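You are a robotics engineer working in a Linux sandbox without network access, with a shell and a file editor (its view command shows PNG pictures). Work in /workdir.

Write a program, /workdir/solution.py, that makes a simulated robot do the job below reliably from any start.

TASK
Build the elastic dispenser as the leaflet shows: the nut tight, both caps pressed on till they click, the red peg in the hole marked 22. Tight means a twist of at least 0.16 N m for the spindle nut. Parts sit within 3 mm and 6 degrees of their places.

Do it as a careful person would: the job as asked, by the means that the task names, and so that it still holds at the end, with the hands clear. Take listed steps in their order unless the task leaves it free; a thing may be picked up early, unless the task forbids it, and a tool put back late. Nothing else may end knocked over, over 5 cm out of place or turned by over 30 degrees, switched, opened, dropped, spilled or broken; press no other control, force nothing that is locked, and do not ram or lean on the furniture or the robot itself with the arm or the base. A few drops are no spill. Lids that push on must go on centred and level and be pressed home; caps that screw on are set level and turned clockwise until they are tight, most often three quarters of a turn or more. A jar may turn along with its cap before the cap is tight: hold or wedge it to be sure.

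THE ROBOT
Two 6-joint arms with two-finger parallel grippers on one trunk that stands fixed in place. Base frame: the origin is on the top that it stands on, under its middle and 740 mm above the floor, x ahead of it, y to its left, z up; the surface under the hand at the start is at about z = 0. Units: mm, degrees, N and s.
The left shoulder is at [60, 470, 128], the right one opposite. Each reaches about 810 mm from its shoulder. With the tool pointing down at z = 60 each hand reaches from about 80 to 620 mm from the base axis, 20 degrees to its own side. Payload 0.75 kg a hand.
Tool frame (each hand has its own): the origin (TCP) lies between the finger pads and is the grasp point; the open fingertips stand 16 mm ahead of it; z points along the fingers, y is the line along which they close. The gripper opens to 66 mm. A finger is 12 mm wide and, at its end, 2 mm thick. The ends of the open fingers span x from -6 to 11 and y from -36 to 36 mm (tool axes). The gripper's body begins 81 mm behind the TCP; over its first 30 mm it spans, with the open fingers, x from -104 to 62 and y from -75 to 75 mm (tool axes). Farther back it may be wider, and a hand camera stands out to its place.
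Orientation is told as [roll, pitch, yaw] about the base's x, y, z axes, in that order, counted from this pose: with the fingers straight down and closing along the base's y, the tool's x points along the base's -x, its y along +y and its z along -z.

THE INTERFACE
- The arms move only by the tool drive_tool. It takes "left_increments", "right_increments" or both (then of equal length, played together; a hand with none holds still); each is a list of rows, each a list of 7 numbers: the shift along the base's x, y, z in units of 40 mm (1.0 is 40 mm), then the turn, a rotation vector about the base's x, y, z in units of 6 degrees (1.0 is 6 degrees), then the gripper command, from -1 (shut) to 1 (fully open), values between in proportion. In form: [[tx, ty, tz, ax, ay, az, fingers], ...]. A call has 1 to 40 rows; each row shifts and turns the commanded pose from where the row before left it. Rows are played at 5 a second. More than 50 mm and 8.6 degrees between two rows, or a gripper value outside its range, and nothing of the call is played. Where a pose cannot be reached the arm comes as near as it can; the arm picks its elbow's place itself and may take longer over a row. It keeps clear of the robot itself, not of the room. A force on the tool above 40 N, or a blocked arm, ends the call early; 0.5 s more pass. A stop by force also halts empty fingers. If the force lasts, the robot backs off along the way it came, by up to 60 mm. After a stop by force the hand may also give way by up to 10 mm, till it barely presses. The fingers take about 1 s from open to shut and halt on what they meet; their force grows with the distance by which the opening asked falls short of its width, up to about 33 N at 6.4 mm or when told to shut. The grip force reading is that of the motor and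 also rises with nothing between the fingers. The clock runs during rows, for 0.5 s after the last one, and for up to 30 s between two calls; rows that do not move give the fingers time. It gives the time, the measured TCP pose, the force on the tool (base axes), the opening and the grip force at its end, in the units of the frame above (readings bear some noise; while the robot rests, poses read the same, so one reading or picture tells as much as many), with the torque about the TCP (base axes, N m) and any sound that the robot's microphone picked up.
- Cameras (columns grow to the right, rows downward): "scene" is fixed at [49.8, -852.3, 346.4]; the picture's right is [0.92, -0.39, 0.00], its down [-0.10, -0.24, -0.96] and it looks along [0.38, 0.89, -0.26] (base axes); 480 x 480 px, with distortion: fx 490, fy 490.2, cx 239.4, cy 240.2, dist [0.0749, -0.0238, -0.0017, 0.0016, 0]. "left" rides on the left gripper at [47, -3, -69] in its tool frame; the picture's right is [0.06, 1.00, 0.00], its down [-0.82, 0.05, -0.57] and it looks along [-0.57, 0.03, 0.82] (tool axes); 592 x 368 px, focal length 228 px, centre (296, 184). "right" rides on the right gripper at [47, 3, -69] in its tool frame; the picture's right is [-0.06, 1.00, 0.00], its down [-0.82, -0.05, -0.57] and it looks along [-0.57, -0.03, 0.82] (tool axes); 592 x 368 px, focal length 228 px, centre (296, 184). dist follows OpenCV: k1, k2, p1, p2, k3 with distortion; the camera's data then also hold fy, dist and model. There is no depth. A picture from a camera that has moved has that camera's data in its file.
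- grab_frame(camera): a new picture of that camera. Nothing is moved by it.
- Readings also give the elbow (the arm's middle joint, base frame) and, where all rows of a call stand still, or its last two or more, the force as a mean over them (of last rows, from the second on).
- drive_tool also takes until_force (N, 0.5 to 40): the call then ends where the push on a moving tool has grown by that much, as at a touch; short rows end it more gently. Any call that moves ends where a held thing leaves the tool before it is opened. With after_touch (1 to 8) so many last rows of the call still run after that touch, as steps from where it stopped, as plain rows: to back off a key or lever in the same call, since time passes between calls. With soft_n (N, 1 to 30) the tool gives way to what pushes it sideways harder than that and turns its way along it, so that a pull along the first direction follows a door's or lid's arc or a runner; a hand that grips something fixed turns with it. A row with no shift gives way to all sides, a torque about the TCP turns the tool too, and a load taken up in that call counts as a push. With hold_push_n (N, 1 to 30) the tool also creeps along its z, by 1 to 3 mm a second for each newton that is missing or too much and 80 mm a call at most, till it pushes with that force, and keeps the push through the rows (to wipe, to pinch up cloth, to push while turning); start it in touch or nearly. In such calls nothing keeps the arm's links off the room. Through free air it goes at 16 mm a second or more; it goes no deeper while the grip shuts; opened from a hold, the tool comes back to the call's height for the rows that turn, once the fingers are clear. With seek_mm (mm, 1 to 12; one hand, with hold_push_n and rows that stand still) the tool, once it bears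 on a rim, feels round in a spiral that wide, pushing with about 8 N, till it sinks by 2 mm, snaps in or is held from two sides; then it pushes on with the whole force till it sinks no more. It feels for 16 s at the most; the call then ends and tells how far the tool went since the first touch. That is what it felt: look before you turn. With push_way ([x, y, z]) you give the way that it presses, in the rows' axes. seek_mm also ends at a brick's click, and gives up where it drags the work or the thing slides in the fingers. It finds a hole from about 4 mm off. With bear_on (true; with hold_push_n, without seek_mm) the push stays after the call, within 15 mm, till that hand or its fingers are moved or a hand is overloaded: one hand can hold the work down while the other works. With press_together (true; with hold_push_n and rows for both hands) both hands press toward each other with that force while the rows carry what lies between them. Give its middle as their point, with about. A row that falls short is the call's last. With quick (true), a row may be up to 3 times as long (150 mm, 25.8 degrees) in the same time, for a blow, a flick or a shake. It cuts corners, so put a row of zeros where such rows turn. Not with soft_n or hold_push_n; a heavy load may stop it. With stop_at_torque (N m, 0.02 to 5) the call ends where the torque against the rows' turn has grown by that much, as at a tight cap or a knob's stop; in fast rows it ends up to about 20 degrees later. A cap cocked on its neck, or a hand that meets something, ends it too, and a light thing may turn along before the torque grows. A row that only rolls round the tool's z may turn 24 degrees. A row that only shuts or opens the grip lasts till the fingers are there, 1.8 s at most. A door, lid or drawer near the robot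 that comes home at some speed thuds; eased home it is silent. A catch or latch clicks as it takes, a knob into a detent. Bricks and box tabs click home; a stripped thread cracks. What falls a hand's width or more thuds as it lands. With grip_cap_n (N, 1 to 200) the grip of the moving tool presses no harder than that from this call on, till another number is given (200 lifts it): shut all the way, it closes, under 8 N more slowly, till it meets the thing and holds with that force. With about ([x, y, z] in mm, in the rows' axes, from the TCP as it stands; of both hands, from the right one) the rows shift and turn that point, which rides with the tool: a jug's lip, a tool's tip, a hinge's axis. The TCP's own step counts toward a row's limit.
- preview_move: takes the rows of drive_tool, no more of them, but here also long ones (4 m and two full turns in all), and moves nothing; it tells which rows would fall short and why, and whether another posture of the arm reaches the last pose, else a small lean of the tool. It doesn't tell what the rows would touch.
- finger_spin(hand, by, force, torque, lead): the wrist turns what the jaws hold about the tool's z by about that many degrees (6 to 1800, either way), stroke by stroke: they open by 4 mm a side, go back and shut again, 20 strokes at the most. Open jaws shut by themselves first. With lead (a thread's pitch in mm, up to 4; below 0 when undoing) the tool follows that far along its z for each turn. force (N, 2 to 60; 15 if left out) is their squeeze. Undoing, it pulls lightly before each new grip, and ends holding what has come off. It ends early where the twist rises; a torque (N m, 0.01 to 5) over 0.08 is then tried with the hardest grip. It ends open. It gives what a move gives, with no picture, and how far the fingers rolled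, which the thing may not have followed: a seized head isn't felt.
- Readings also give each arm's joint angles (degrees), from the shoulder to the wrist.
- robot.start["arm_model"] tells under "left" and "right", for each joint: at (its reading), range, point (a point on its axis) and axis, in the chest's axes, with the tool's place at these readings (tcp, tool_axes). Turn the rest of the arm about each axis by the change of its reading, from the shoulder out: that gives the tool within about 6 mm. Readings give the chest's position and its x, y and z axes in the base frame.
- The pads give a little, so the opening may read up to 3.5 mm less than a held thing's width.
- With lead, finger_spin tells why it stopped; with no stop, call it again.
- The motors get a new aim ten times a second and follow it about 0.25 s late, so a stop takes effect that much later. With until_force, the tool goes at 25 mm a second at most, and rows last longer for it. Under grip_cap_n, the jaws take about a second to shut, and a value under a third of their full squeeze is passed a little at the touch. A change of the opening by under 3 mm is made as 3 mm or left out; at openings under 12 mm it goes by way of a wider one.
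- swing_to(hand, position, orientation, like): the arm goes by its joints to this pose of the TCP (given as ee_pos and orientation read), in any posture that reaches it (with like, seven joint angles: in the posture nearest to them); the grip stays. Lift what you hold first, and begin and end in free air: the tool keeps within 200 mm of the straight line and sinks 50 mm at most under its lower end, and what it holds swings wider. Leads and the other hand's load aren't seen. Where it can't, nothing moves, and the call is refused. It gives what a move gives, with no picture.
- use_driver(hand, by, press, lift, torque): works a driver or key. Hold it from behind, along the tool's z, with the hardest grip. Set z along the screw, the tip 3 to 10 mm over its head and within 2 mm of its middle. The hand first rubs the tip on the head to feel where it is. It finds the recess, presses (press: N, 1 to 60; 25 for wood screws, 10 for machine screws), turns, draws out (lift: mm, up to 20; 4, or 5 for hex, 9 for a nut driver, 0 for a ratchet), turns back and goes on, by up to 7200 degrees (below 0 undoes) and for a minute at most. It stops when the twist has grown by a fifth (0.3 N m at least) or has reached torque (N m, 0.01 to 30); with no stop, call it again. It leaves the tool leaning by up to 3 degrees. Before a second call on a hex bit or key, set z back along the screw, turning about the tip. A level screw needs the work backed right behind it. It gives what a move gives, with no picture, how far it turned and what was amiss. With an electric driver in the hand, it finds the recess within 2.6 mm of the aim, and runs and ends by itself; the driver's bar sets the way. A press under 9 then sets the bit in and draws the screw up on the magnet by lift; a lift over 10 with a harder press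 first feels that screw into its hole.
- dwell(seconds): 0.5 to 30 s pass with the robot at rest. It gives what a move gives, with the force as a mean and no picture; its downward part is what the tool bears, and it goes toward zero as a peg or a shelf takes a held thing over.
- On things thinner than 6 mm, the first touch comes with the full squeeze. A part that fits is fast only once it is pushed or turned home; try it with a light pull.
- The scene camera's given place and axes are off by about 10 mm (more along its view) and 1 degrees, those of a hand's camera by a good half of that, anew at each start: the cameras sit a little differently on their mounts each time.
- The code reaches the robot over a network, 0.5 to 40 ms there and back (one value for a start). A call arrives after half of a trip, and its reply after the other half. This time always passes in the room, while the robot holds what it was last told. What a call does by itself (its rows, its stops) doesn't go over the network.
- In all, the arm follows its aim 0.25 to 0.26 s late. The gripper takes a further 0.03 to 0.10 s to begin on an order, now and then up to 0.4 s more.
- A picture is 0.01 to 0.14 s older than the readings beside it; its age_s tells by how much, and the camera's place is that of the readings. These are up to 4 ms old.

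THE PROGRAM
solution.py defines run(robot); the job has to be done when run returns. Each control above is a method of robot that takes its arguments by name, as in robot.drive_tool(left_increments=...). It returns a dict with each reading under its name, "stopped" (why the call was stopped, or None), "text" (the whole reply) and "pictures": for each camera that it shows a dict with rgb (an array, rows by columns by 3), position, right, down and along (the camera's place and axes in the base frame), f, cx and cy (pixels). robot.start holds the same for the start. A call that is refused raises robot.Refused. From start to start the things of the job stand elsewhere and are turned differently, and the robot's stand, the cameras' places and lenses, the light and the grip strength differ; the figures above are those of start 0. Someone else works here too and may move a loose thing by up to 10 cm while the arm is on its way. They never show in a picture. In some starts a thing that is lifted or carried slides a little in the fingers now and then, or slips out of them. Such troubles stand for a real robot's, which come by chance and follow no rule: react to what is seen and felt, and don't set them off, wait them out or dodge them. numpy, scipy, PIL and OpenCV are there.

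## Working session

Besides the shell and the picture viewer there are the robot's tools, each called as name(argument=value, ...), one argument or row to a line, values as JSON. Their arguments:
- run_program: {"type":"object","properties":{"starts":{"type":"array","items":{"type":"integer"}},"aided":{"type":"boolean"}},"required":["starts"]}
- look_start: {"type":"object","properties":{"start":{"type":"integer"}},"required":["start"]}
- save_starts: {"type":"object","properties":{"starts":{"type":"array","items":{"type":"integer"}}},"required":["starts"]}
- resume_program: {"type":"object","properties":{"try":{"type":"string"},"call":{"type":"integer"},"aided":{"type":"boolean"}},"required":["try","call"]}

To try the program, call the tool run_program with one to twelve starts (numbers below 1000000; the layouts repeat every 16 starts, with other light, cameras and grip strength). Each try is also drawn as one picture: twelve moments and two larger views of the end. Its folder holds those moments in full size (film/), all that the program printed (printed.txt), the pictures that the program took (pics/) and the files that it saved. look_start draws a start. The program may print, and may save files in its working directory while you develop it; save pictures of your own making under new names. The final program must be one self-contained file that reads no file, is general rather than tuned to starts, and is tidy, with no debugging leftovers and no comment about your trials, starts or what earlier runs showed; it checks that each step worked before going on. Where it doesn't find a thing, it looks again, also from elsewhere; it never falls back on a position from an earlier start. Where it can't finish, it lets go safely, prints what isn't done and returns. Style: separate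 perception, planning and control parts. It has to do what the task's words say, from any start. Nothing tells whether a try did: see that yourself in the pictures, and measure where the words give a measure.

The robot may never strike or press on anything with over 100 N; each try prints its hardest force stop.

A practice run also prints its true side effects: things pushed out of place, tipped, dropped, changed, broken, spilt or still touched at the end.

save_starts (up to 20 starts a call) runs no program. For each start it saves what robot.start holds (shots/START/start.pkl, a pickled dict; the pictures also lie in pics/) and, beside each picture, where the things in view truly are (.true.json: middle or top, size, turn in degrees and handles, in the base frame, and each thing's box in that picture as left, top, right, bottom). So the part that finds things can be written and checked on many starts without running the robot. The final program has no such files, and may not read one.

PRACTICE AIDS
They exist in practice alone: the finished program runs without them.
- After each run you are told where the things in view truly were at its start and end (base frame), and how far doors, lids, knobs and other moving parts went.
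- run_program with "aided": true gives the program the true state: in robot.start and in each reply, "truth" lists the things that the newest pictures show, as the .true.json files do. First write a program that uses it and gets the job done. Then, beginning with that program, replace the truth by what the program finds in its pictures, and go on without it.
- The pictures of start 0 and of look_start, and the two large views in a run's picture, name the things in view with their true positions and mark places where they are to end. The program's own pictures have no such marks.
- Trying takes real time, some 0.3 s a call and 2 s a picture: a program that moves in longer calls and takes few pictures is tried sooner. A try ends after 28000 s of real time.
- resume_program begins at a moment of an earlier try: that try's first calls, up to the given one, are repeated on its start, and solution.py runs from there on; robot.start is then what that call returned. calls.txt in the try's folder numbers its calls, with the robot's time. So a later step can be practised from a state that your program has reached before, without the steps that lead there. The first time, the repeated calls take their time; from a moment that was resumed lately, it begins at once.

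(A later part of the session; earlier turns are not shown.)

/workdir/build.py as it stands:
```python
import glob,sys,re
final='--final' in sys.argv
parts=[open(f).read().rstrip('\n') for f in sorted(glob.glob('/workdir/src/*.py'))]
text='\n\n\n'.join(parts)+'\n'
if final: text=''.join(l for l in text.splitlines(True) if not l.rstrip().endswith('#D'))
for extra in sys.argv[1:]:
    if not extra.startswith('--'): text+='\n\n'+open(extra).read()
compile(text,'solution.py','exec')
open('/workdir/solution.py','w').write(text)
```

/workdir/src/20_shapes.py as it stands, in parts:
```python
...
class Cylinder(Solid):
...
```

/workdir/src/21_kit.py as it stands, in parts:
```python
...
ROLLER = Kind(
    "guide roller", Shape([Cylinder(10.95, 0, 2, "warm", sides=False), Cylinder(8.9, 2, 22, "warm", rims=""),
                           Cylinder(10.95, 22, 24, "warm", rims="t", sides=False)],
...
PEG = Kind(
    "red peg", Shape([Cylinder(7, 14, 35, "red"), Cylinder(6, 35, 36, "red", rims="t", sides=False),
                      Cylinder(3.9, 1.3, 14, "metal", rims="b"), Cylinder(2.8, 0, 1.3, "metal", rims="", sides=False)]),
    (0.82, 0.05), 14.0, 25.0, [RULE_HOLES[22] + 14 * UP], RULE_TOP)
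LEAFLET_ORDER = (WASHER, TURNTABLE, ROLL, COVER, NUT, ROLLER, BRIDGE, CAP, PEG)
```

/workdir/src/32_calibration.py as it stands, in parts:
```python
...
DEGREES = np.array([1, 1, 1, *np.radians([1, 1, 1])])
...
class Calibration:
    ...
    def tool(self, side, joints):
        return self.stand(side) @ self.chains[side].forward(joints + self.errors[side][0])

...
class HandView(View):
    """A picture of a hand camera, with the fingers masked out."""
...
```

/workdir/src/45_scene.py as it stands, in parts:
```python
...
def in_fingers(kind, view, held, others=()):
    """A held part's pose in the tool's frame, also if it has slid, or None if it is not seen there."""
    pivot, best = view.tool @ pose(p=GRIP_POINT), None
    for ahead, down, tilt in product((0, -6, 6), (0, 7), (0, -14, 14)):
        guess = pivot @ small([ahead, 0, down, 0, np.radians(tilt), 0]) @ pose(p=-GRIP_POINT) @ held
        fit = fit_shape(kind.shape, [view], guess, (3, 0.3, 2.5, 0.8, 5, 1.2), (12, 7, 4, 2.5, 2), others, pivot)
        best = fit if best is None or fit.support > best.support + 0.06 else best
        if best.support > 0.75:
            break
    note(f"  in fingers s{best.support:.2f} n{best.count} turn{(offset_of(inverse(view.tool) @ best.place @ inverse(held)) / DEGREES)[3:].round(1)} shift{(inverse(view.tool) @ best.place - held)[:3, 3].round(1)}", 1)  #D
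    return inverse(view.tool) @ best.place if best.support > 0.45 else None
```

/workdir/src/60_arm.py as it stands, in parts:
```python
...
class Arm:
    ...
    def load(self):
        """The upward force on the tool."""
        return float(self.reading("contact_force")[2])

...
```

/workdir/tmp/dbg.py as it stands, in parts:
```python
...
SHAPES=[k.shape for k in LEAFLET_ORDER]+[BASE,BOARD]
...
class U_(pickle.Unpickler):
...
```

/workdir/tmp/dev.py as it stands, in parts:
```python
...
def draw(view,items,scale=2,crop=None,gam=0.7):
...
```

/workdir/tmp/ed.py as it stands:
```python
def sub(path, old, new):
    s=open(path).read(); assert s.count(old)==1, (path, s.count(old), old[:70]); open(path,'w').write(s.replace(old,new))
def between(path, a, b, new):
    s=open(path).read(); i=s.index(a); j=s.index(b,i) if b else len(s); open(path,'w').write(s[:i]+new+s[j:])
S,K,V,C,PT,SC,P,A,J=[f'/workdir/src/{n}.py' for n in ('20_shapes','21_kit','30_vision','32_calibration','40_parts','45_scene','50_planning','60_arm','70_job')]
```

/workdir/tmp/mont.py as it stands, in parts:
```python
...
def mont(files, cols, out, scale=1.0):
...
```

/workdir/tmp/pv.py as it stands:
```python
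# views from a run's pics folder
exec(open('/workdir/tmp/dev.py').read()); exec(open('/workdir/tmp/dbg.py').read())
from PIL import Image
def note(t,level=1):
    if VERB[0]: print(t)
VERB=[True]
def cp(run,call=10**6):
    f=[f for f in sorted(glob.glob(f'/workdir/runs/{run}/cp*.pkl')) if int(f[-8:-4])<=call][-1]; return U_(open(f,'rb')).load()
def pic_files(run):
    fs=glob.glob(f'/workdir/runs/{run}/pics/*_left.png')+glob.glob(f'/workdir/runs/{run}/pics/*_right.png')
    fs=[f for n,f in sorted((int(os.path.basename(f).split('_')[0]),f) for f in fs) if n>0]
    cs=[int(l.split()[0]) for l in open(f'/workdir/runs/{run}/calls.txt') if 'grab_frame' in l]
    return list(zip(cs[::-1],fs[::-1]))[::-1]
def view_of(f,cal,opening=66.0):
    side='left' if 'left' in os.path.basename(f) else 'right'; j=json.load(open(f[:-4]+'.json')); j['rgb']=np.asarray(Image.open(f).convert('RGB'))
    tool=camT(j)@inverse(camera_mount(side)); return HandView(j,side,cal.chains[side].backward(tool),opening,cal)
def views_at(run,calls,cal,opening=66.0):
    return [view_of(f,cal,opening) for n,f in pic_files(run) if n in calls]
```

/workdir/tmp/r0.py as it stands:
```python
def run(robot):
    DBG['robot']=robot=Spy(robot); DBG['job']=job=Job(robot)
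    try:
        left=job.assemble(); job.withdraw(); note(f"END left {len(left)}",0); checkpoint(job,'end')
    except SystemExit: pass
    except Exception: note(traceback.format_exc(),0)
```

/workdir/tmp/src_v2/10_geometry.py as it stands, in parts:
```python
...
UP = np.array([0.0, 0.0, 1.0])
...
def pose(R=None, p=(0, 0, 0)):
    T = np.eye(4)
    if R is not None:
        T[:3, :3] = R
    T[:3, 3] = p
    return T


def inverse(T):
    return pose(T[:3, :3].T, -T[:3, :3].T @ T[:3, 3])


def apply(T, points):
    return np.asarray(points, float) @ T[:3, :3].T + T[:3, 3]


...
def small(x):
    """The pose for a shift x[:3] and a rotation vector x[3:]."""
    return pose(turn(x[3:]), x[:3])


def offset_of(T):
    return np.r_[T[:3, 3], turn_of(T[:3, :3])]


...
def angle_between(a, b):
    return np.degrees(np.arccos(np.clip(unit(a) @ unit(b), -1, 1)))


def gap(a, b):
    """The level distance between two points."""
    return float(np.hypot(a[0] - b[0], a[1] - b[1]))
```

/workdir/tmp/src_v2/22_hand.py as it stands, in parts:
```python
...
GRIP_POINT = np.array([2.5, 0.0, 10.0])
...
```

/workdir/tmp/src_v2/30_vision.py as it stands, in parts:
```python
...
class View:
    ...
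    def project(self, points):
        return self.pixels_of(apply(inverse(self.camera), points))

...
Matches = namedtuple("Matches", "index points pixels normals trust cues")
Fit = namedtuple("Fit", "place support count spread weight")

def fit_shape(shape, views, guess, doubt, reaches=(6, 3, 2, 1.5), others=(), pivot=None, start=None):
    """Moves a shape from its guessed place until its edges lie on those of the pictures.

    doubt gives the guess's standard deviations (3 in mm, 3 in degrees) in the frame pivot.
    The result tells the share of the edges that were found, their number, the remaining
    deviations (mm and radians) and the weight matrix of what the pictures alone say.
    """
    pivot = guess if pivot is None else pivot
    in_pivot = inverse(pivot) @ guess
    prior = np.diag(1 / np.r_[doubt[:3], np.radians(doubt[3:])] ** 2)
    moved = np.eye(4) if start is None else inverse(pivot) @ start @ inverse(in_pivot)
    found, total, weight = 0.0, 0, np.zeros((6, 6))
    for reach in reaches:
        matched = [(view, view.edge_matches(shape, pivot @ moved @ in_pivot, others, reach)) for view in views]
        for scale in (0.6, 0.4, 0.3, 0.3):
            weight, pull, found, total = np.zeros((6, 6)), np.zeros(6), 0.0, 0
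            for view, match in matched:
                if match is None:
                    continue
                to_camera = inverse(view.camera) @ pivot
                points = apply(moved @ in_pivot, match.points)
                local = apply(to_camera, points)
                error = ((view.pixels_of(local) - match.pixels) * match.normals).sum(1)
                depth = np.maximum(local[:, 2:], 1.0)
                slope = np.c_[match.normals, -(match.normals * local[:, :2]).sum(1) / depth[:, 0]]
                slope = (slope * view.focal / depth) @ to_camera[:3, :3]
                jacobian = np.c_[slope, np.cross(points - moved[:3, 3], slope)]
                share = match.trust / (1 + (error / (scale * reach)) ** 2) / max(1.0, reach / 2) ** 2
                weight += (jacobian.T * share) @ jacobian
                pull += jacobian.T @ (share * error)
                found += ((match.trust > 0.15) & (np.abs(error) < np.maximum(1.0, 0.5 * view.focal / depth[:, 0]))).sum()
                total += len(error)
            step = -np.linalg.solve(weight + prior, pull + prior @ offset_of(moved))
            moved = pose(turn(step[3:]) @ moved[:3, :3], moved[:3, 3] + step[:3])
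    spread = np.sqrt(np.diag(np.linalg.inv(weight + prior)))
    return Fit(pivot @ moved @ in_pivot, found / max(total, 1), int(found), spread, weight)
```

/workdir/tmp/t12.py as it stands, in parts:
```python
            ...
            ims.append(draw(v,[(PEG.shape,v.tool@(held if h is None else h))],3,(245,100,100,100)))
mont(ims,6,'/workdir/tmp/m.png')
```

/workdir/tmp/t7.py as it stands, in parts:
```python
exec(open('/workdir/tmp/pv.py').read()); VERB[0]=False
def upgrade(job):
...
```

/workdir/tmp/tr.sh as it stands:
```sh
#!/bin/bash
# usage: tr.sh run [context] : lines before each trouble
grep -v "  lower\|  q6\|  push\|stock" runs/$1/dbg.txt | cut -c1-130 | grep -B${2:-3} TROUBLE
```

run_program(
  starts=[129,146,134,137],
)

```text
start 129: the program ran to its end; ended at 1688 s after 868 calls; force stops 0; side effects: none; picture: runs/027_start129/film.png
truly, at the start (base frame, mm): dispenser base middle [360.0, 30.0, 49.0], turned -90.0 degrees; brake washer middle [500.0, 165.0, 23.0], turned -90.0 degrees; reel turntable middle [279.0, 351.0, 33.0], turned 108.0 degrees; elastic roll middle [472.0, 273.0, 29.0], turned -7.0 degrees; reel cover middle [460.0, -206.0, 22.0], turned 8.0 degrees; guide roller middle [493.0, -65.0, 24.0], turned -23.0 degrees; guide roller middle [517.0, -115.0, 24.0], turned -6.0 degrees; guide roller middle [500.0, -21.0, 24.0], turned -90.0 degrees; bridge plate middle [263.0, -225.0, 27.0], turned -90.0 degrees; length peg middle [462.0, 65.0, 30.0], turned 77.0 degrees; spindle nut middle [355.0, -170.0, 20.0], turned -90.0 degrees; pin cap middle [374.0, -302.0, 21.0], turned 61.0 degrees; pin cap middle [371.0, -365.0, 9.0], turned 57.0 degrees; dispenser kit board middle [485.0, 30.0, 14.0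], turned -90.0 degrees; teal scrunchie middle [235.0, -408.0, 14.0], its own corners [[222.0, -383.0, 15.0], [211.0, -425.0, 13.0], [255.0, -428.0, 13.0], [248.0, -382.0, 14.0]], 71% lying open; red scrunchie middle [360.0, 464.0, 14.0], its own corners [[337.0, 480.0, 14.0], [340.0, 444.0, 13.0], [384.0, 446.0, 13.0], [383.0, 480.0, 14.0]], 71% lying open
truly, at the end (base frame, mm): dispenser base middle [360.0, 30.0, 49.0], turned -90.0 degrees; reel turntable middle [379.0, 120.0, 52.0], turned 18.0 degrees; elastic roll middle [379.0, 120.0, 53.0], turned -98.0 degrees; reel cover middle [378.0, 120.0, 59.0], turned -2.0 degrees; guide roller middle [394.0, -45.0, 38.0], turned -23.0 degrees; guide roller middle [372.0, -75.0, 38.0], turned -64.0 degrees; guide roller middle [372.0, -15.0, 38.0], turned -120.0 degrees; bridge plate middle [383.0, -45.0, 53.0], turned -90.0 degrees; length peg middle [307.0, -55.0, 45.0], turned 87.0 degrees; spindle nut middle [379.0, 120.0, 83.0], turned -130.0 degrees; pin cap middle [372.0, -15.0, 65.0], turned 87.0 degrees; pin cap middle [372.0, -75.0, 65.0], turned 166.0 degrees; teal scrunchie middle [235.0, -408.0, 14.0], its own corners [[222.0, -383.0, 15.0], [211.0, -425.0, 13.0], [255.0, -428.0, 13.0], [248.0, -382.0, 14.0]], 71% lying open; small dish middle [235.0, -450.0, 5.0], turned -90.0 degrees; brown hair claw middle [235.0, -492.0, 19.0], turned -82.0 degrees; red scrunchie middle [360.0, 464.0, 14.0], its own corners [[337.0, 480.0, 14.0], [340.0, 444.0, 13.0], [384.0, 446.0, 13.0], [383.0, 480.0, 14.0]], 71% lying open
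pin cap: the right arm was stopped: stopped in row 28 (right hand): the held thing left the tool; the commanded pose is now the measured one
END left 0

start 146: the program ran to its end; ended at 1347 s after 761 calls; force stops 0; side effects: none; picture: runs/027_start146/film.png
truly, at the start (base frame, mm): dispenser base middle [352.0, -3.0, 49.0], turned -87.0 degrees; brake washer middle [500.0, 115.0, 23.0], turned -90.0 degrees; reel turntable middle [286.0, 284.0, 33.0], turned -73.0 degrees; elastic roll middle [484.0, 290.0, 29.0], turned 161.0 degrees; reel cover middle [457.0, -320.0, 22.0], turned -74.0 degrees; guide roller middle [508.0, 24.0, 24.0], turned 83.0 degrees; guide roller middle [510.0, -27.0, 24.0], turned 31.0 degrees; guide roller middle [461.0, -95.0, 24.0], turned -70.0 degrees; bridge plate middle [263.0, -275.0, 27.0], turned -90.0 degrees; length peg middle [463.0, -213.0, 30.0], turned 13.0 degrees; spindle nut middle [330.0, -279.0, 20.0], turned 76.0 degrees; pin cap middle [364.0, -347.0, 21.0], turned 119.0 degrees; pin cap middle [328.0, -403.0, 9.0], turned 119.0 degrees; dispenser kit board middle [485.0, -20.0, 14.0], turned -90.0 degrees; teal scrunchie middle [235.0, -458.0, 14.0], its own corners [[223.0, -433.0, 15.0], [211.0, -475.0, 13.0], [255.0, -478.0, 13.0], [248.0, -432.0, 14.0]], 71% lying open; small dish middle [235.0, -500.0, 5.0], turned -90.0 degrees
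truly, at the end (base frame, mm): dispenser base middle [349.0, 0.0, 49.0], turned -86.0 degrees; reel turntable middle [361.0, 91.0, 52.0], turned -79.0 degrees; elastic roll middle [361.0, 90.0, 53.0], turned 65.0 degrees; reel cover middle [361.0, 90.0, 59.0], turned -80.0 degrees; guide roller middle [368.0, -104.0, 38.0], turned 45.0 degrees; guide roller middle [388.0, -73.0, 38.0], turned 74.0 degrees; guide roller middle [364.0, -44.0, 38.0], turned -29.0 degrees; bridge plate middle [376.0, -74.0, 53.0], turned -86.0 degrees; length peg middle [302.0, -88.0, 45.0], turned 46.0 degrees; spindle nut middle [361.0, 91.0, 83.0], turned 152.0 degrees; pin cap middle [364.0, -44.0, 66.0], turned 152.0 degrees; pin cap middle [368.0, -104.0, 65.0], turned 112.0 degrees; teal scrunchie middle [235.0, -458.0, 14.0], its own corners [[223.0, -433.0, 15.0], [211.0, -475.0, 13.0], [255.0, -478.0, 13.0], [248.0, -432.0, 14.0]], 71% lying open; small dish middle [235.0, -500.0, 5.0], turned -90.0 degrees; brown hair claw middle [235.0, -542.0, 19.0], turned -82.0 degrees; red scrunchie middle [360.0, 414.0, 14.0], its own corners [[337.0, 430.0, 14.0], [340.0, 394.0, 13.0], [384.0, 397.0, 13.0], [383.0, 430.0, 14.0]], 71% lying open
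END left 0

start 134: the program ran to its end; ended at 1530 s after 877 calls; force stops 0; side effects: none; picture: runs/027_start134/film.png
truly, at the start (base frame, mm): dispenser base middle [355.0, 30.0, 49.0], turned -91.0 degrees; brake washer middle [498.0, 162.0, 23.0], turned -91.0 degrees; reel turntable middle [285.0, 287.0, 33.0], turned -91.0 degrees; elastic roll middle [487.0, 366.0, 29.0], turned -170.0 degrees; reel cover middle [421.0, -341.0, 20.0], turned 80.0 degrees; guide roller middle [511.0, 48.0, 24.0], turned -127.0 degrees; guide roller middle [525.0, -119.0, 24.0], turned 17.0 degrees; guide roller middle [490.0, -48.0, 24.0], turned 45.0 degrees; bridge plate middle [252.0, -223.0, 27.0], turned -91.0 degrees; length peg middle [459.0, -103.0, 30.0], turned 153.0 degrees; spindle nut middle [358.0, -168.0, 20.0], turned 56.0 degrees; pin cap middle [312.0, -239.0, 21.0], turned -79.0 degrees; pin cap middle [307.0, -201.0, 21.0], turned 164.0 degrees; dispenser kit board middle [480.0, 28.0, 14.0], turned -91.0 degrees; dispenser leaflet middle [664.0, 23.0, 145.0], turned -91.0 degrees; teal scrunchie middle [235.0, -408.0, 14.0], its own corners [[222.0, -383.0, 15.0], [211.0, -425.0, 13.0], [255.0, -428.0, 13.0], [248.0, -382.0, 14.0]], 71% lying open
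truly, at the end (base frame, mm): dispenser base middle [354.0, 31.0, 49.0], turned -91.0 degrees; reel turntable middle [374.0, 121.0, 52.0], turned -122.0 degrees; elastic roll middle [374.0, 122.0, 53.0], turned 149.0 degrees; reel cover middle [374.0, 122.0, 59.0], turned -134.0 degrees; guide roller middle [387.0, -44.0, 38.0], turned -147.0 degrees; guide roller middle [364.0, -74.0, 38.0], turned 69.0 degrees; guide roller middle [366.0, -14.0, 38.0], turned 86.0 degrees; bridge plate middle [375.0, -44.0, 53.0], turned -91.0 degrees; length peg middle [300.0, -53.0, 45.0], turned 172.0 degrees; spindle nut middle [374.0, 121.0, 83.0], turned 65.0 degrees; pin cap middle [365.0, -74.0, 65.0], turned -69.0 degrees; pin cap middle [365.0, -14.0, 66.0], turned 173.0 degrees; teal scrunchie middle [235.0, -408.0, 14.0], its own corners [[222.0, -383.0, 15.0], [211.0, -425.0, 13.0], [255.0, -428.0, 13.0], [248.0, -382.0, 14.0]], 71% lying open; brown hair claw middle [235.0, -492.0, 19.0], turned -82.0 degrees; small dish middle [235.0, -450.0, 5.0], turned -90.0 degrees; red scrunchie middle [360.0, 464.0, 14.0], its own corners [[337.0, 480.0, 14.0], [340.0, 444.0, 13.0], [384.0, 446.0, 13.0], [383.0, 480.0, 14.0]], 71% lying open
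guide roller: the guide roller could not be held level
END left 0

start 137: the program ran to its end; ended at 1448 s after 808 calls; force stops 0; side effects: none; picture: runs/027_start137/film.png
truly, at the start (base frame, mm): dispenser base middle [352.0, 53.0, 49.0], turned -86.0 degrees; brake washer middle [499.0, 154.0, 23.0], turned -91.0 degrees; reel turntable middle [180.0, 239.0, 30.0], turned 82.0 degrees; elastic roll middle [382.0, 317.0, 29.0], turned -24.0 degrees; reel cover middle [456.0, -335.0, 22.0], turned 108.0 degrees; guide roller middle [529.0, 80.0, 24.0], turned -172.0 degrees; guide roller middle [496.0, 42.0, 24.0], turned -91.0 degrees; guide roller middle [472.0, -51.0, 24.0], turned 124.0 degrees; bridge plate middle [255.0, -232.0, 27.0], turned -91.0 degrees; length peg middle [519.0, -160.0, 30.0], turned 47.0 degrees; spindle nut middle [348.0, -179.0, 20.0], turned -91.0 degrees; pin cap middle [308.0, -337.0, 21.0], turned -42.0 degrees; pin cap middle [348.0, -319.0, 21.0], turned -14.0 degrees; dispenser kit board middle [482.0, 19.0, 14.0], turned -91.0 degrees; teal scrunchie middle [235.0, -408.0, 14.0], its own corners [[222.0, -383.0, 15.0], [211.0, -425.0, 13.0], [255.0, -428.0, 13.0], [248.0, -382.0, 14.0]], 71% lying open; dispenser leaflet middle [666.0, 15.0, 145.0], turned -91.0 degrees
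truly, at the end (base frame, mm): dispenser base middle [346.0, 56.0, 49.0], turned -84.0 degrees; reel turntable middle [355.0, 147.0, 52.0], turned 47.0 degrees; elastic roll middle [354.0, 148.0, 53.0], turned -53.0 degrees; reel cover middle [354.0, 148.0, 59.0], turned 115.0 degrees; guide roller middle [370.0, -47.0, 38.0], turned 123.0 degrees; guide roller middle [363.0, 12.0, 38.0], turned -171.0 degrees; bridge plate middle [377.0, -17.0, 53.0], turned -84.0 degrees; length peg middle [303.0, -34.0, 45.0], turned 83.0 degrees; spindle nut middle [355.0, 147.0, 83.0], turned -92.0 degrees; pin cap middle [369.0, -48.0, 65.0], turned -15.0 degrees; pin cap middle [363.0, 12.0, 65.0], turned 11.0 degrees; teal scrunchie middle [235.0, -408.0, 14.0], its own corners [[222.0, -383.0, 15.0], [211.0, -425.0, 13.0], [255.0, -428.0, 13.0], [248.0, -382.0, 14.0]], 71% lying open; brown hair claw middle [235.0, -492.0, 19.0], turned -82.0 degrees; small dish middle [235.0, -450.0, 5.0], turned -90.0 degrees; red scrunchie middle [360.0, 464.0, 14.0], its own corners [[337.0, 480.0, 14.0], [340.0, 444.0, 13.0], [384.0, 446.0, 13.0], [383.0, 480.0, 14.0]], 71% lying open; pink hair claw middle [360.0, 546.0, 19.0], turned -90.0 degrees
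END left 0
```

```bash
cd /workdir; for r in 129 146 134 137; do echo "--- $r"; grep "stroke\|turned off\|!drive\|seat cap\|seat peg\|seat nut\|missed\|TROUBLE\|seat washer" runs/027_start$r/dbg.txt | cut -c1-125 | awk '/stroke/{s=$0;n++;next} /turned off/{t=$0;next} {if(n){print n" strokes; last: "s; print t; n=0}; print}'; done; grep "q6" runs/027_start129/dbg.txt | tail -22
```

```text
--- 129
92 seat washer[381 118  29]t1m0.97 [-0.6 -0.1 -0.2]
301 seat nut[381 117  89]t0m1.06 [-0.   0.1  7.4]
8 strokes; last: 438 stroke h 1.4 m1.08 off [-0.4 -2.8  5.5] lean 1.0 F[0. 1. 1.] w38.8 idle 0.03
476   turned off [2.  0.8 5. ] F[0. 2. 0.] T0.34
482 seat nut[382 117  82]t0m0.76 [0.2 0.  0.7]
659 seat cap[376 -17  65]t0m0.91 [-0.1  0.3  0.3]
671    !drive_tool None ['heard: snap']
678 seat cap[376 -17  64]t0m0.92 [-0.1  0.3 -0.5]
716    !drive_tool stopped in row 28 (right hand): the held thing left the tool; the commanded pose is now the measured one [
716 TROUBLE the right arm was stopped: stopped in row 28 (right hand): the held thing left the tool; the commanded pose is no
783 seat cap[375 -77  65]t0m0.93 [-0.3  0.1  0.6]
798    !drive_tool None ['heard: snap']
805 seat cap[375 -77  64]t0m0.93 [-0.1  0.2 -0.6]
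840 seat peg[310 -57  44]t0m0.88 [ 0.4 -0.4  0.4]
864 seat peg[310 -57  44]t1m0.90 [-0.3  0.   0.2]
--- 146
90 seat washer[359  87  29]t1m0.97 [ 0.  -0.1 -0.1]
245 seat nut[359  87  89]t0m1.08 [0.2 0.4 7.8]
8 strokes; last: 403 stroke h 1.0 m1.08 off [-0.2  2.6  4.6] lean 1.2 F[ 2. -2.  0.] w40.5 idle 0.02
441   turned off [-1.1  1.5  4.7] F[-1.  0. -0.] T0.34
447 seat nut[354  90  82]t0m0.73 [0.1 0.5 0.4]
620    !drive_tool None ['heard: snap']
625 seat cap[356 -44  66]t0m0.76 [-0.6  0.4  1.6]
649 seat cap[356 -44  65]t0m0.87 [-0.7  0.1  0.6]
681 seat cap[ 360 -104   65]t0m0.90 [-0.1  0.   0.7]
694    !drive_tool None ['heard: snap']
701 seat cap[ 360 -104   64]t0m0.90 [-0.2  0.4 -0. ]
734 seat peg[294 -88  44]t0m0.85 [-0.5  0.3  0.5]
757 seat peg[294 -88  45]t0m0.85 [-0.5  0.4  0.6]
--- 134
101 seat washer[380 122  29]t1m1.00 [ 0.6 -0.2 -0. ]
290 seat nut[380 123  90]t0m1.08 [0.1 0.1 8. ]
8 strokes; last: 450 stroke h 0.8 m1.09 off [ 0.2 -1.2  6.6] lean 0.6 F[-1.  2. -1.] w40.8 idle 0.04
484   turned off [1.1 1.8 5.8] F[-1.  3.  1.] T0.32
490 seat nut[379 123  82]t0m0.78 [0.1 0.2 0.5]
517 TROUBLE the guide roller could not be held level
732    !drive_tool None ['heard: snap']
737 seat cap[371 -11  65]t0m0.90 [-0.3 -0.1  0.6]
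762 seat cap[371 -11  66]t0m0.92 [0.1 0.  1.3]
793 seat cap[371 -71  65]t0m0.95 [-0.6  0.2  0.9]
806    !drive_tool None ['heard: snap']
813 seat cap[371 -71  64]t0m0.93 [-0.1  0.2 -0.2]
846 seat peg[306 -51  44]t0m0.87 [-0.4  0.1  0.3]
873 seat peg[307 -50  44]t1m0.86 [-0.5  0.2  0.3]
--- 137
92 seat washer[368 141  29]t0m0.91 [-0.  -0.2 -0.4]
292 seat nut[368 142  89]t0m1.06 [-0.1  0.   7.5]
8 strokes; last: 451 stroke h 1.0 m1.11 off [-0.3 -0.6  2.9] lean 1.5 F[ 3. -4.  1.] w39.5 idle 0.06
494   turned off [1.3 1.5 3.5] F[ 2. -1. -1.] T0.35
500 seat nut[360 144  82]t0m0.72 [0.1 0.4 0.2]
677 seat cap[368   9  66]t0m0.95 [-0.   0.6  1.1]
690    !drive_tool None ['heard: snap']
697 seat cap[368   9  64]t0m0.90 [ 0.2  0.4 -0.2]
728 seat cap[374 -50  66]t0m0.89 [-0.2 -0.   1. ]
742    !drive_tool None ['heard: snap']
749 seat cap[374 -50  64]t0m0.95 [-0.1  0.1 -0. ]
781 seat peg[307 -37  44]t0m0.91 [-0.4 -0.2  0.5]
804 seat peg[307 -37  45]t0m0.92 [-0.2  0.1  0.5]
333   q6 34.9 twist 0.08 w37.8
392   q6 70.0 twist 0.07 w39.7
410   q6 6.3 twist 0.08 w37.8
459   q6 -7.7 twist 0.07 w38.4
469   q6 -77.4 twist 0.07 w38.1
470   q6 -84.7 twist 0.08 w38.1
471   q6 -91.5 twist 0.20 w38.1
472   q6 -93.4 twist 0.18 w38.1
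473   q6 -95.1 twist 0.20 w38.1
474   q6 -97.1 twist 0.24 w38.1
475   q6 -99.2 twist 0.27 w38.1
476   q6 -101.2 twist 0.29 w38.1
```

View /workdir/runs/027_start129/film.png

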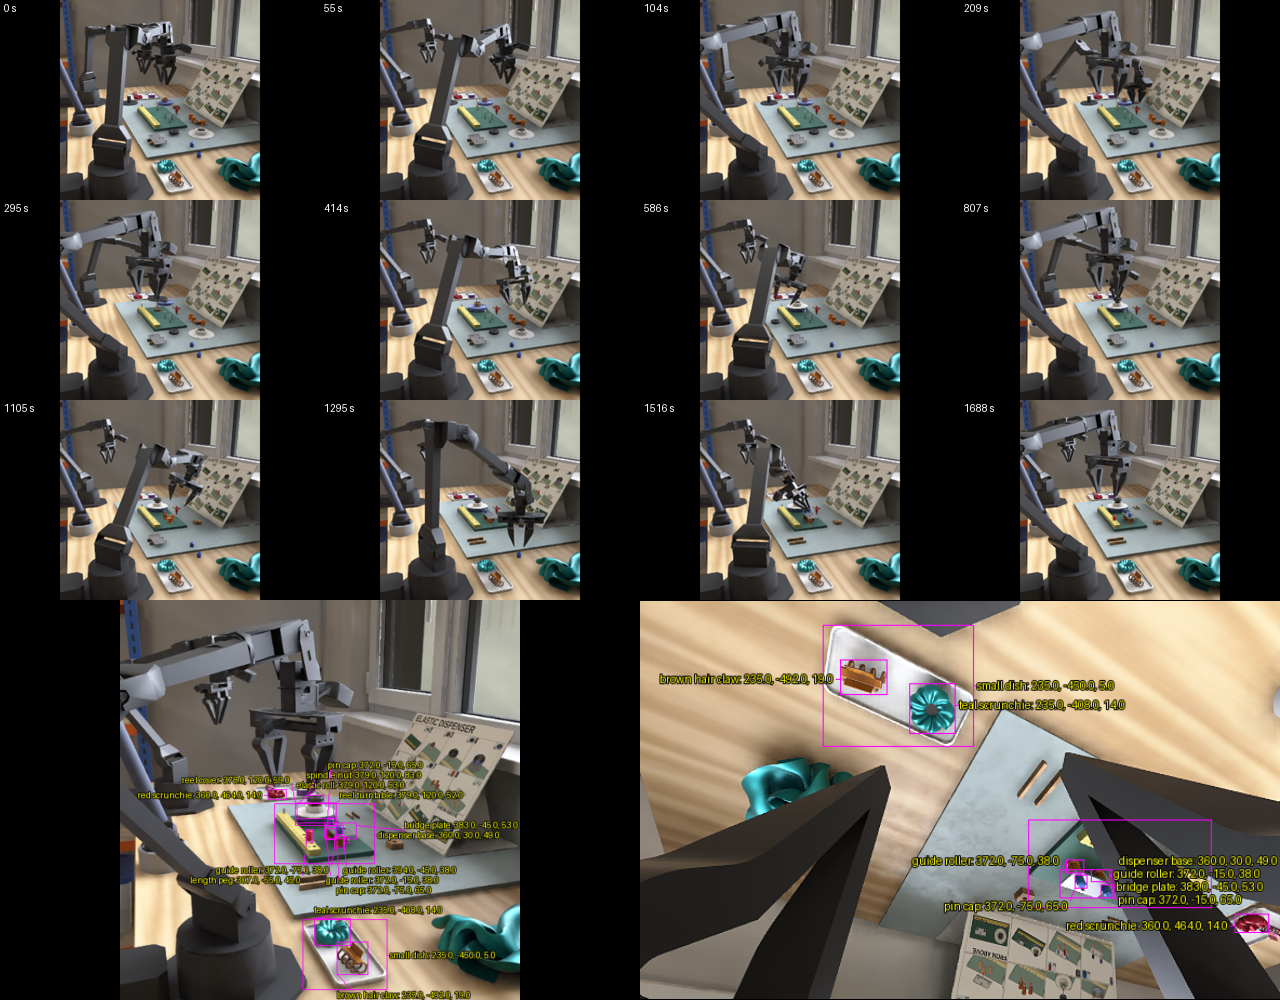

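```bash
cd /workdir && awk '$1>=612 && $1<=650' runs/027_start146/dbg.txt | cut -c1-110 | grep -v "base"; echo; awk '$1>=684 && $1<=698' runs/027_start146/dbg.txt | cut -c1-110| grep -v "base"; echo;  awk '$1>=724 && $1<=757' runs/027_start134/dbg.txt | cut -c1-110| grep -v "base"; tmp/tr.sh 027_start134 14
```

```text
612   lower [-0.5  0.8 12.9] F[1. 0. 1.]
613   lower [0.3 0.2 9.7] F[0. 0. 1.]
614   lower [-0.4 -0.5  5.6] F[0. 0. 0.]
615   lower [-0.2 -0.3  4.2] F[0. 0. 1.]
616   lower [-0.2  0.3  0.3] F[-0.  1.  1.]
616 entered [-0.2  0.3  5.3] F[-0.  1.  1.]
617   lower [-0.1  0.3  0.9] F[1. 0. 1.]
618   lower [ 0.1  0.4 -0.5] F[1. 1. 7.]
618 down [0.1 0.4 0.2] F[1. 1. 7.]
619   in fingers s0.87 n40 turn[-0. -0. -0.] shift[ 0.2  0.  -0.4]
620    !drive_tool None ['heard: snap']
625 seat cap[356 -44  66]t0m0.76 [-0.6  0.4  1.6]
625 == fasten pin cap  clock 1116.2 cpu 146
628 press right lean 0 cap[356 -44  66]t0m0.90 moved [-0.5 -0.1 -0.2]
630   lower [ 0.1 -1.1 14.3] F[2. 1. 2.]
631   lower [-0.4 -0.1 11.6] F[-1. -2. -0.]
632   lower [ 0.6  0.6 10.3] F[-0.  0.  1.]
633   lower [ 0.2 -0.2  3.6] F[0. 3. 3.]
634   lower [-0.2 -0.4  0. ] F[1. 2. 1.]
634 == press pin cap  clock 1130.3 cpu 147
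635   push [ 0.1 -0.2 -1.9] lean 0.1 F[1. 1. 1.] clicks 1
636   push [ 0.2 -0.2 -2.1] lean 0.3 F[1. 3. 6.] clicks 1
637   push [ 0.2 -0.1 -2.1] lean 0.3 F[ 0.  1. 10.] clicks 1
638   push [ 0.3 -0.1 -2.2] lean 0.3 F[-2. -4.  7.] clicks 1
639   push [ 0.3  0.  -2.1] lean 0.1 F[-3. -5.  8.] clicks 1
640   push [ 0.4  0.1 -2.2] lean 0.1 F[-2. -4. 11.] clicks 1
641   push [ 0.5  0.2 -2.2] lean 0.2 F[-3. -3. 15.] clicks 1
642   push [ 0.5  0.2 -2.3] lean 0.5 F[-3. -2. 17.] clicks 1
649 seat cap[356 -44  65]t0m0.87 [-0.7  0.1  0.6]
649 == pin cap  clock 1151.8 cpu 148

684 press right lean 0 cap[ 360 -104   65]t0m0.87 moved [ 0.1 -0.4 -0.3]
686   lower [ 0.  -0.3 15.5] F[-1. -0.  1.]
687   lower [ 0.4  0.2 12.9] F[1. 0. 1.]
688   lower [ 0.1 -0.1  9.3] F[-0.  0.  1.]
689   lower [0.1 0.2 5.5] F[-0.  0.  1.]
690   lower [-0.4 -0.5  1.9] F[-0. -0.  2.]
691   lower [-0.  -0.3  0.2] F[-0.  0.  2.]
691 == press pin cap  clock 1227.8 cpu 154
692   push [ 0.   0.1 -1.4] lean 0.0 F[ 0. -1.  3.] clicks 1
693   push [ 0.3  0.6 -1.7] lean 0.2 F[ 1.  0. 10.] clicks 1
694    !drive_tool None ['heard: snap']
694   push [ 0.3  0.4 -2.5] lean 0.3 F[ 0. -1. 11.] clicks 2

724   lower [ 0.5  0.1 11. ] F[-0.  0.  1.]
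725   lower [0.3 0.1 9.1] F[-1. -0.  0.]
726   lower [-0.2 -0.   6.5] F[0. 0. 0.]
727   lower [-0.3  0.2  4.9] F[1. 0. 1.]
728   lower [-0.3  0.2  2. ] F[ 1. -0.  2.]
729   lower [-0.2 -0.1  0. ] F[1. 1. 1.]
729 entered [-0.2 -0.1  5. ] F[1. 1. 1.]
730   lower [-0.3  0.2  0.3] F[-1.  0.  4.]
730 down [-0.3  0.2  1. ] F[-1.  0.  4.]
731   in fingers s0.93 n38 turn[ 0.1  0.2 -0. ] shift[ 0.2 -0.  -0.2]
732    !drive_tool None ['heard: snap']
737 seat cap[371 -11  65]t0m0.90 [-0.3 -0.1  0.6]
737 == fasten pin cap  clock 1303.0 cpu 165
740 press right lean 8 cap[372 -11  65]t0m0.89 moved [ 0.2 -0.4  0.1]
742   lower [ 0.7 -0.6 15.4] F[0. 0. 1.]
743   lower [-0.2  0.7 11.7] F[0. 1. 2.]
744   lower [ 0.5 -0.1  6.9] F[1. 1. 2.]
745   lower [ 0.4 -0.3  3.7] F[1. 0. 1.]
746   lower [-0.1 -0.2 -0.3] F[ 0. -1.  4.]
746 == press pin cap  clock 1317.9 cpu 166
747   push [ 0. -0.  0.] lean 0.1 F[ 0. -0.  7.] clicks 1
748   push [ 0.1  0.1 -0.1] lean 0.2 F[ 0. -2. 11.] clicks 1
749   push [ 0.2  0.1 -0. ] lean 0.5 F[-1. -2. 11.] clicks 1
750   push [ 0.2  0.1 -0. ] lean 0.7 F[-2. -1. 14.] clicks 1
751   push [0.2 0.1 0.1] lean 0.5 F[-3. -5. 11.] clicks 1
752   push [0.3 0.1 0.1] lean 0.5 F[-2. -3. 14.] clicks 1
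753   push [0.3 0.2 0. ] lean 0.3 F[-4. -6. 16.] clicks 1
754   push [0.4 0.3 0. ] lean 0.0 F[-5. -6. 17.] clicks 1
755   push [0.4 0.3 0. ] lean 0.1 F[-3. -5. 20.] clicks 1
503 at grasp [ 0.9 -0.5  0.7]
504 width 18.7 force 31.5
508   in fingers s0.74 n57 turn[-0.1 -4.2  0. ] shift[-2.2 -0.  -0.8]
508   base near s0.99 n340 d[-0.1 -0.2 -0.4]
508 hover [ 0.3  1.5 57. ] lean 4.4 yaw -0.0
511   in fingers s0.81 n61 turn[-0.2 -7.1  0.4] shift[-7.6 -0.2  6.7]
511   base near s0.98 n333 d[ 0.2 -0.2 -0.3]
511 hover [-1.2  8.9 46.3] lean 6.9 yaw -0.0
514   in fingers s0.82 n64 turn[-0.4  7.2  0.1] shift[ 7.4  0.1 -6.5]
514   base near s0.99 n335 d[ 0.  -0.2 -0.7]
514 hover [ 0.1 -8.  55.6] lean 7.2 yaw 0.0
517   in fingers s0.83 n62 turn[-0.1 -7.2  0.2] shift[-7.5 -0.1  6.6]
517   base near s0.99 n335 d[ 0.  -0.2 -0.6]
517 hover [-0.8  8.7 46.1] lean 7.3 yaw -0.0
517 TROUBLE the guide roller could not be held level
```

```bash
cd /workdir && export OMP_NUM_THREADS=1 OPENBLAS_NUM_THREADS=1 && cat > tmp/sv.py <<'EOF'
# sv.py RUN FIRST LAST [tag] [scale] : kept pictures, cropped round the first item
exec(open('/workdir/tmp/pv.py').read())
run,a,b=sys.argv[1],int(sys.argv[2]),int(sys.argv[3]); tag=sys.argv[4] if len(sys.argv)>4 else ''; size=int(sys.argv[5]) if len(sys.argv)>5 else 130
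fs=sorted(glob.glob(f'/workdir/runs/{run}/cp*.pkl')); job=U_(open(([f for f in fs if int(f[-8:-4])<=b and int(f[-8:-4])>0] or fs[-1:])[-1],'rb')).load()[0]
ims=[]
for f in sorted(glob.glob(f'/workdir/runs/{run}/k*{tag}*.pkl')):
    n=int(os.path.basename(f)[1:5])
    if a<=n<=b:
        pic,side,q,w,items=pickle.load(open(f,'rb')); v=HandView(pic,side,q,w,job.lookout.calibration); items=[(SHAPES[i],T) for i,T in items]
        c=v.project(apply(items[0][1],items[0][0].height/2*UP)) if items else np.array([296,170]); 
        im=draw(v,items,390/size,(c[0]-size/2,c[1]-size/2,size,size)); cv2.putText(im,os.path.basename(f)[1:-4],(4,16),0,.5,(0,255,255),1); ims.append(im)
mont(ims,min(4,len(ims)),'/workdir/tmp/m.png')
EOF
python tmp/sv.py 027_start134 505 518 sight 110
```

```text
(no output)
```

View /workdir/tmp/m.png

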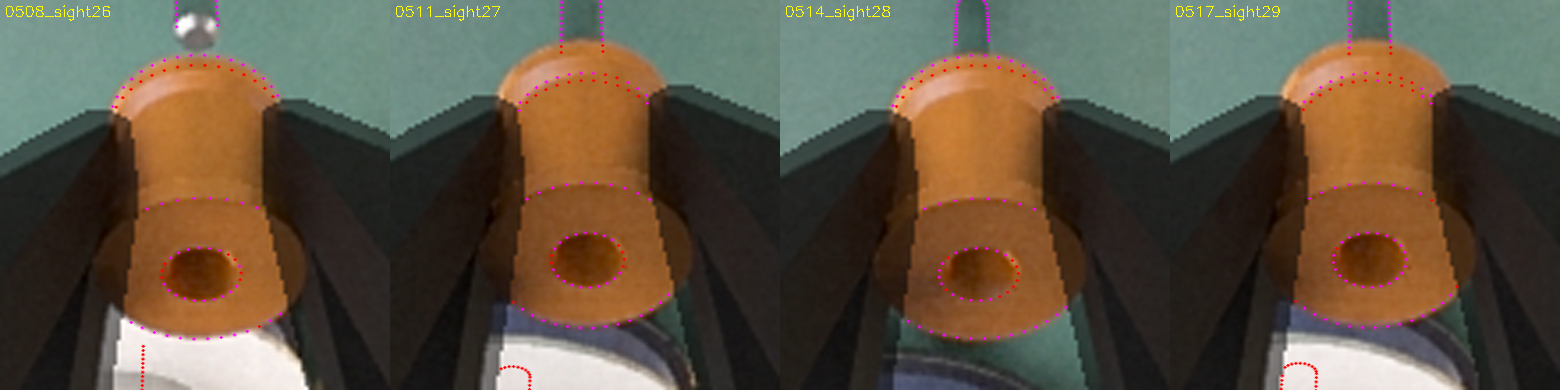

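```bash
cd /workdir && export OMP_NUM_THREADS=1 OPENBLAS_NUM_THREADS=1 && cat > tmp/t13.py <<'EOF'
exec(open('/workdir/tmp/pv.py').read()); VERB[0]=False
rng=np.random.default_rng(0); res={}
for run in sys.argv[1:]:
    job=cp(run)[0]
    for f in sorted(glob.glob(f'/workdir/runs/{run}/k*sight*.pkl')):
        pic,side,q,w,items=pickle.load(open(f,'rb')); v=HandView(pic,side,q,w,job.lookout.calibration); kind=LEAFLET_ORDER[items[0][0]]
        held=inverse(v.tool)@items[0][1]; h0=in_fingers(kind,v,held)
        if h0 is None: print('lost',f); continue
        d0=offset_of(inverse(held)@h0)/DEGREES
        if np.abs(d0[:3]).max()>2.5: print('differs',f[14:],kind.name,d0.round(1))
        s=fit_shape(kind.shape,[v],v.tool@h0,(.1,.1,.1,.1,.1,.1),(2,)).support
        for k in range(4):
            g=pose(p=GRIP_POINT)@small([rng.normal(0,2.5),0,rng.normal(0,2.5),0,np.radians(rng.normal(0,6)),0])@pose(p=-GRIP_POINT)@h0
            h=in_fingers(kind,v,g)
            e=(99,99) if h is None else (gap(apply(v.tool@h,[0,0,0]),apply(v.tool@h0,[0,0,0])),angle_between(h[:3,2],h0[:3,2]))
            res.setdefault(kind.name,[]).append((*e,s))
for k,r in res.items():
    r=np.array(r); print(f"{k:14s} n{len(r)} support med {np.median(r[:,2]):.2f} min {r[:,2].min():.2f} | gap med {np.median(r[:,0]):.2f} >1.5: {(r[:,0]>1.5).mean():.2f} >3: {(r[:,0]>3).mean():.2f} tilt med {np.median(r[:,1]):.1f} >3: {(r[:,1]>3).mean():.2f}")
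EOF
python tmp/t13.py 027_start{129,146,134,137}
cat > tmp/e1.py <<'EOF'
exec(open('/workdir/tmp/ed.py').read())
sub(K,'Cylinder(10.95, 0, 2, "warm", sides=False)','Cylinder(10.95, 0, 2, "warm", rims="b", sides=False)')
sub(K,'Cylinder(7, 14, 35, "red")','Cylinder(7, 13, 35, "red")')
sub(K,'Cylinder(3.9, 1.3, 14,','Cylinder(3.9, 1.3, 13,')
sub(K,'RULE_HOLES[22] + 14 * UP','RULE_HOLES[22] + 15 * UP')
sub(V,'"place support count spread weight"','"place support count strength weight"')
sub(V,'''    The result tells the share of the edges that were found, their number, the remaining
    deviations (mm and radians) and the weight matrix of what the pictures alone say.''','''    The result tells the share of the edges that were found, their number, their mean
    trust and the weight matrix of what the pictures alone say.''')
sub(V,"    found, total, weight = 0.0, 0, np.zeros((6, 6))\n","")
sub(V,"weight, pull, found, total = np.zeros((6, 6)), np.zeros(6), 0.0, 0","weight, pull, trusts = np.zeros((6, 6)), np.zeros(6), [np.zeros(1)]")
between(V,"                found += ((match.trust","            step = ",'''                trusts.append(match.trust * (np.abs(error) < np.maximum(1.0, 0.5 * view.focal / depth[:, 0])))
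''')
between(V,"    spread = np.sqrt",None,'''    trusts = np.concatenate(trusts)
    return Fit(pivot @ moved @ in_pivot, (trusts > 0.15).mean(), (trusts > 0.15).sum(), trusts.mean(), weight)
''')
between(SC,"    pivot, best = view.tool","    note(f\"  in fingers",'''    pivot, best = view.tool @ pose(p=GRIP_POINT), None
    slides = [(0, 0, 0, 4)] + list(product((0, -6, 6), (0, 7), (0, -14, 14), (12,)))
    for number, (ahead, down, tilt, widest) in enumerate(slides):
        guess = pivot @ small([ahead, 0, down, 0, np.radians(tilt), 0]) @ pose(p=-GRIP_POINT) @ held
        reaches = [reach for reach in (12, 7, 4, 2.5, 2, 2) if reach <= widest]
        fit = fit_shape(kind.shape, [view], guess, (3, 0.3, 2.5, 0.8, 5, 1.2), reaches, others, pivot)
        best = fit if best is None or fit.strength > best.strength + 0.03 else best
        if number and best.support > 0.85:
            break
''')
EOF
python tmp/e1.py; grep -n "spread" src/*.py; python tmp/t13.py 027_start{129,146,134,137}
```

```text
brake washer   n28 support med 0.92 min 0.87 | gap med 0.08 >1.5: 0.00 >3: 0.00 tilt med 0.5 >3: 0.07
turntable      n16 support med 0.94 min 0.92 | gap med 0.00 >1.5: 0.00 >3: 0.00 tilt med 0.0 >3: 0.00
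elastic roll   n16 support med 0.87 min 0.85 | gap med 0.00 >1.5: 0.00 >3: 0.00 tilt med 0.0 >3: 0.00
reel cover     n16 support med 0.83 min 0.78 | gap med 0.01 >1.5: 0.00 >3: 0.00 tilt med 0.0 >3: 0.00
spindle nut    n20 support med 0.92 min 0.92 | gap med 0.07 >1.5: 0.15 >3: 0.05 tilt med 0.3 >3: 0.10
guide roller   n64 support med 0.82 min 0.74 | gap med 0.04 >1.5: 0.08 >3: 0.08 tilt med 0.1 >3: 0.08
bridge plate   n16 support med 0.98 min 0.96 | gap med 0.01 >1.5: 0.00 >3: 0.00 tilt med 0.0 >3: 0.00
pin cap        n36 support med 0.94 min 0.81 | gap med 0.13 >1.5: 0.03 >3: 0.00 tilt med 0.2 >3: 0.03
red peg        n16 support med 0.86 min 0.81 | gap med 0.16 >1.5: 0.00 >3: 0.00 tilt med 0.9 >3: 0.06
src/50_planning.py:214:        """A few free places, spread out, near both the part's arm and the seat's."""
brake washer   n28 support med 0.92 min 0.86 | gap med 0.07 >1.5: 0.00 >3: 0.00 tilt med 0.5 >3: 0.11
turntable      n16 support med 0.93 min 0.91 | gap med 0.00 >1.5: 0.00 >3: 0.00 tilt med 0.0 >3: 0.00
elastic roll   n16 support med 0.86 min 0.85 | gap med 0.00 >1.5: 0.00 >3: 0.00 tilt med 0.0 >3: 0.00
reel cover     n16 support med 0.83 min 0.77 | gap med 0.01 >1.5: 0.00 >3: 0.00 tilt med 0.0 >3: 0.00
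spindle nut    n20 support med 0.92 min 0.89 | gap med 0.08 >1.5: 0.00 >3: 0.00 tilt med 0.3 >3: 0.00
guide roller   n64 support med 0.95 min 0.86 | gap med 0.04 >1.5: 0.05 >3: 0.05 tilt med 0.1 >3: 0.05
bridge plate   n16 support med 0.97 min 0.96 | gap med 0.01 >1.5: 0.00 >3: 0.00 tilt med 0.0 >3: 0.00
pin cap        n36 support med 0.92 min 0.79 | gap med 0.13 >1.5: 0.03 >3: 0.00 tilt med 0.2 >3: 0.03
red peg        n16 support med 0.88 min 0.79 | gap med 0.08 >1.5: 0.00 >3: 0.00 tilt med 0.7 >3: 0.00
```

```bash
cd /workdir && export OMP_NUM_THREADS=1 OPENBLAS_NUM_THREADS=1 && cat > tmp/e1.py <<'EOF'
exec(open('/workdir/tmp/ed.py').read())
sub(SC,'''        if number and best.support > 0.85:
            break
''','')
sub(SC,'''    slides = [(0, 0, 0, 4)] + list(product((0, -6, 6), (0, 7), (0, -14, 14), (12,)))
    for number, (ahead, down, tilt, widest) in enumerate(slides):''','''    for ahead, down, tilt, widest in [(0, 0, 0, 4), *product((0, -6, 6), (0, 7, -5), (0, -14, 14), (12,))]:''')
EOF
python tmp/e1.py; time python tmp/t13.py 027_start{129,146,134,137};  awk '$1>=705 && $1<=790' runs/027_start129/dbg.txt | cut -c1-150 | grep -v "base\|lower"
```

```text
differs 027_start134/k0511_sight27.pkl guide roller [-8.   0.1  5.9  0.2  7.1  0. ]
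differs 027_start134/k0517_sight29.pkl guide roller [-8.1  0.2  6.  -0.   7.2  0.1]
brake washer   n28 support med 0.92 min 0.86 | gap med 0.07 >1.5: 0.00 >3: 0.00 tilt med 0.7 >3: 0.21
turntable      n16 support med 0.93 min 0.91 | gap med 0.00 >1.5: 0.00 >3: 0.00 tilt med 0.0 >3: 0.00
elastic roll   n16 support med 0.90 min 0.85 | gap med 0.01 >1.5: 0.00 >3: 0.00 tilt med 0.1 >3: 0.00
reel cover     n16 support med 0.83 min 0.77 | gap med 0.01 >1.5: 0.00 >3: 0.00 tilt med 0.0 >3: 0.00
spindle nut    n20 support med 0.92 min 0.89 | gap med 0.07 >1.5: 0.00 >3: 0.00 tilt med 0.3 >3: 0.00
guide roller   n64 support med 0.95 min 0.87 | gap med 0.04 >1.5: 0.00 >3: 0.00 tilt med 0.1 >3: 0.00
bridge plate   n16 support med 0.97 min 0.96 | gap med 0.01 >1.5: 0.00 >3: 0.00 tilt med 0.0 >3: 0.00
pin cap        n36 support med 0.92 min 0.79 | gap med 0.16 >1.5: 0.00 >3: 0.00 tilt med 0.2 >3: 0.00
red peg        n16 support med 0.88 min 0.79 | gap med 0.08 >1.5: 0.00 >3: 0.00 tilt med 0.7 >3: 0.00
705 inspect cap[ 356 -276   20]t179m1.11
705 plan right final False tilt 36 cost 25.7
708 above cap[ 356 -276   20]t179m0.94 moved [0.2 0.5 0.3] arm [-0.  -0.3 25. ]
713 at grasp [-0.5 -0.3 -2.5]
714 width 13.6 force 33.3
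716    !drive_tool stopped in row 28 (right hand): the held thing left the tool; the commanded pose is now the measured one []
716 TROUBLE the right arm was stopped: stopped in row 28 (right hand): the held thing left the tool; the commanded pose is now the measured one
744 stock cap[ 412 -249   19]t89m0.86 peg[465  62  30]t1m0.93
749 seat None None
753 inspect cap[ 412 -248   18]t89m0.84
753 plan right final True tilt 45 cost 13.1
756 above cap[ 412 -248   18]t88m0.95 moved [-0.2 -0.1  0. ] arm [-0.9  0.5 20.8]
760 at grasp [-0.3 -0.1  0.6]
761 width 13.9 force 32.9
766   in fingers s0.95 n40 turn[-0.1  8.2 -0.2] shift[-0.4  0.   2.7]
766 hover [ 1.5 -1.3 19.2] lean 8.1 yaw 0.0
769   in fingers s0.91 n41 turn[-0.3 -0.5 -0.3] shift[-0.2  0.2  0.2]
769 hover [-1.6 -2.  18.5] lean 1.2 yaw -0.0
769 == hover pin cap  clock 1516.0 cpu 251
774 entered [ 2.5 -0.7  5.7] F[ 1. -0.  3.]
776 down [ 1.7 -1.   0.1] F[-1. -2.  1.]
777   in fingers s0.88 n37 turn[-0.   0.7 -0.1] shift[-0.1  0.   0.7]
783 seat cap[375 -77  65]t0m0.93 [-0.3  0.1  0.6]
783 == fasten pin cap  clock 1540.2 cpu 253
786 press right lean 0 cap[375 -77  65]t0m0.90 moved [ 0.3 -0.4  0. ]
real	4m59.599s
user	4m59.318s
sys	0m0.157s
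```

```bash
cd /workdir && cp -r src tmp/src_v3 && python build.py tmp/dbg.py tmp/r0.py
```

```text
(no output)
```

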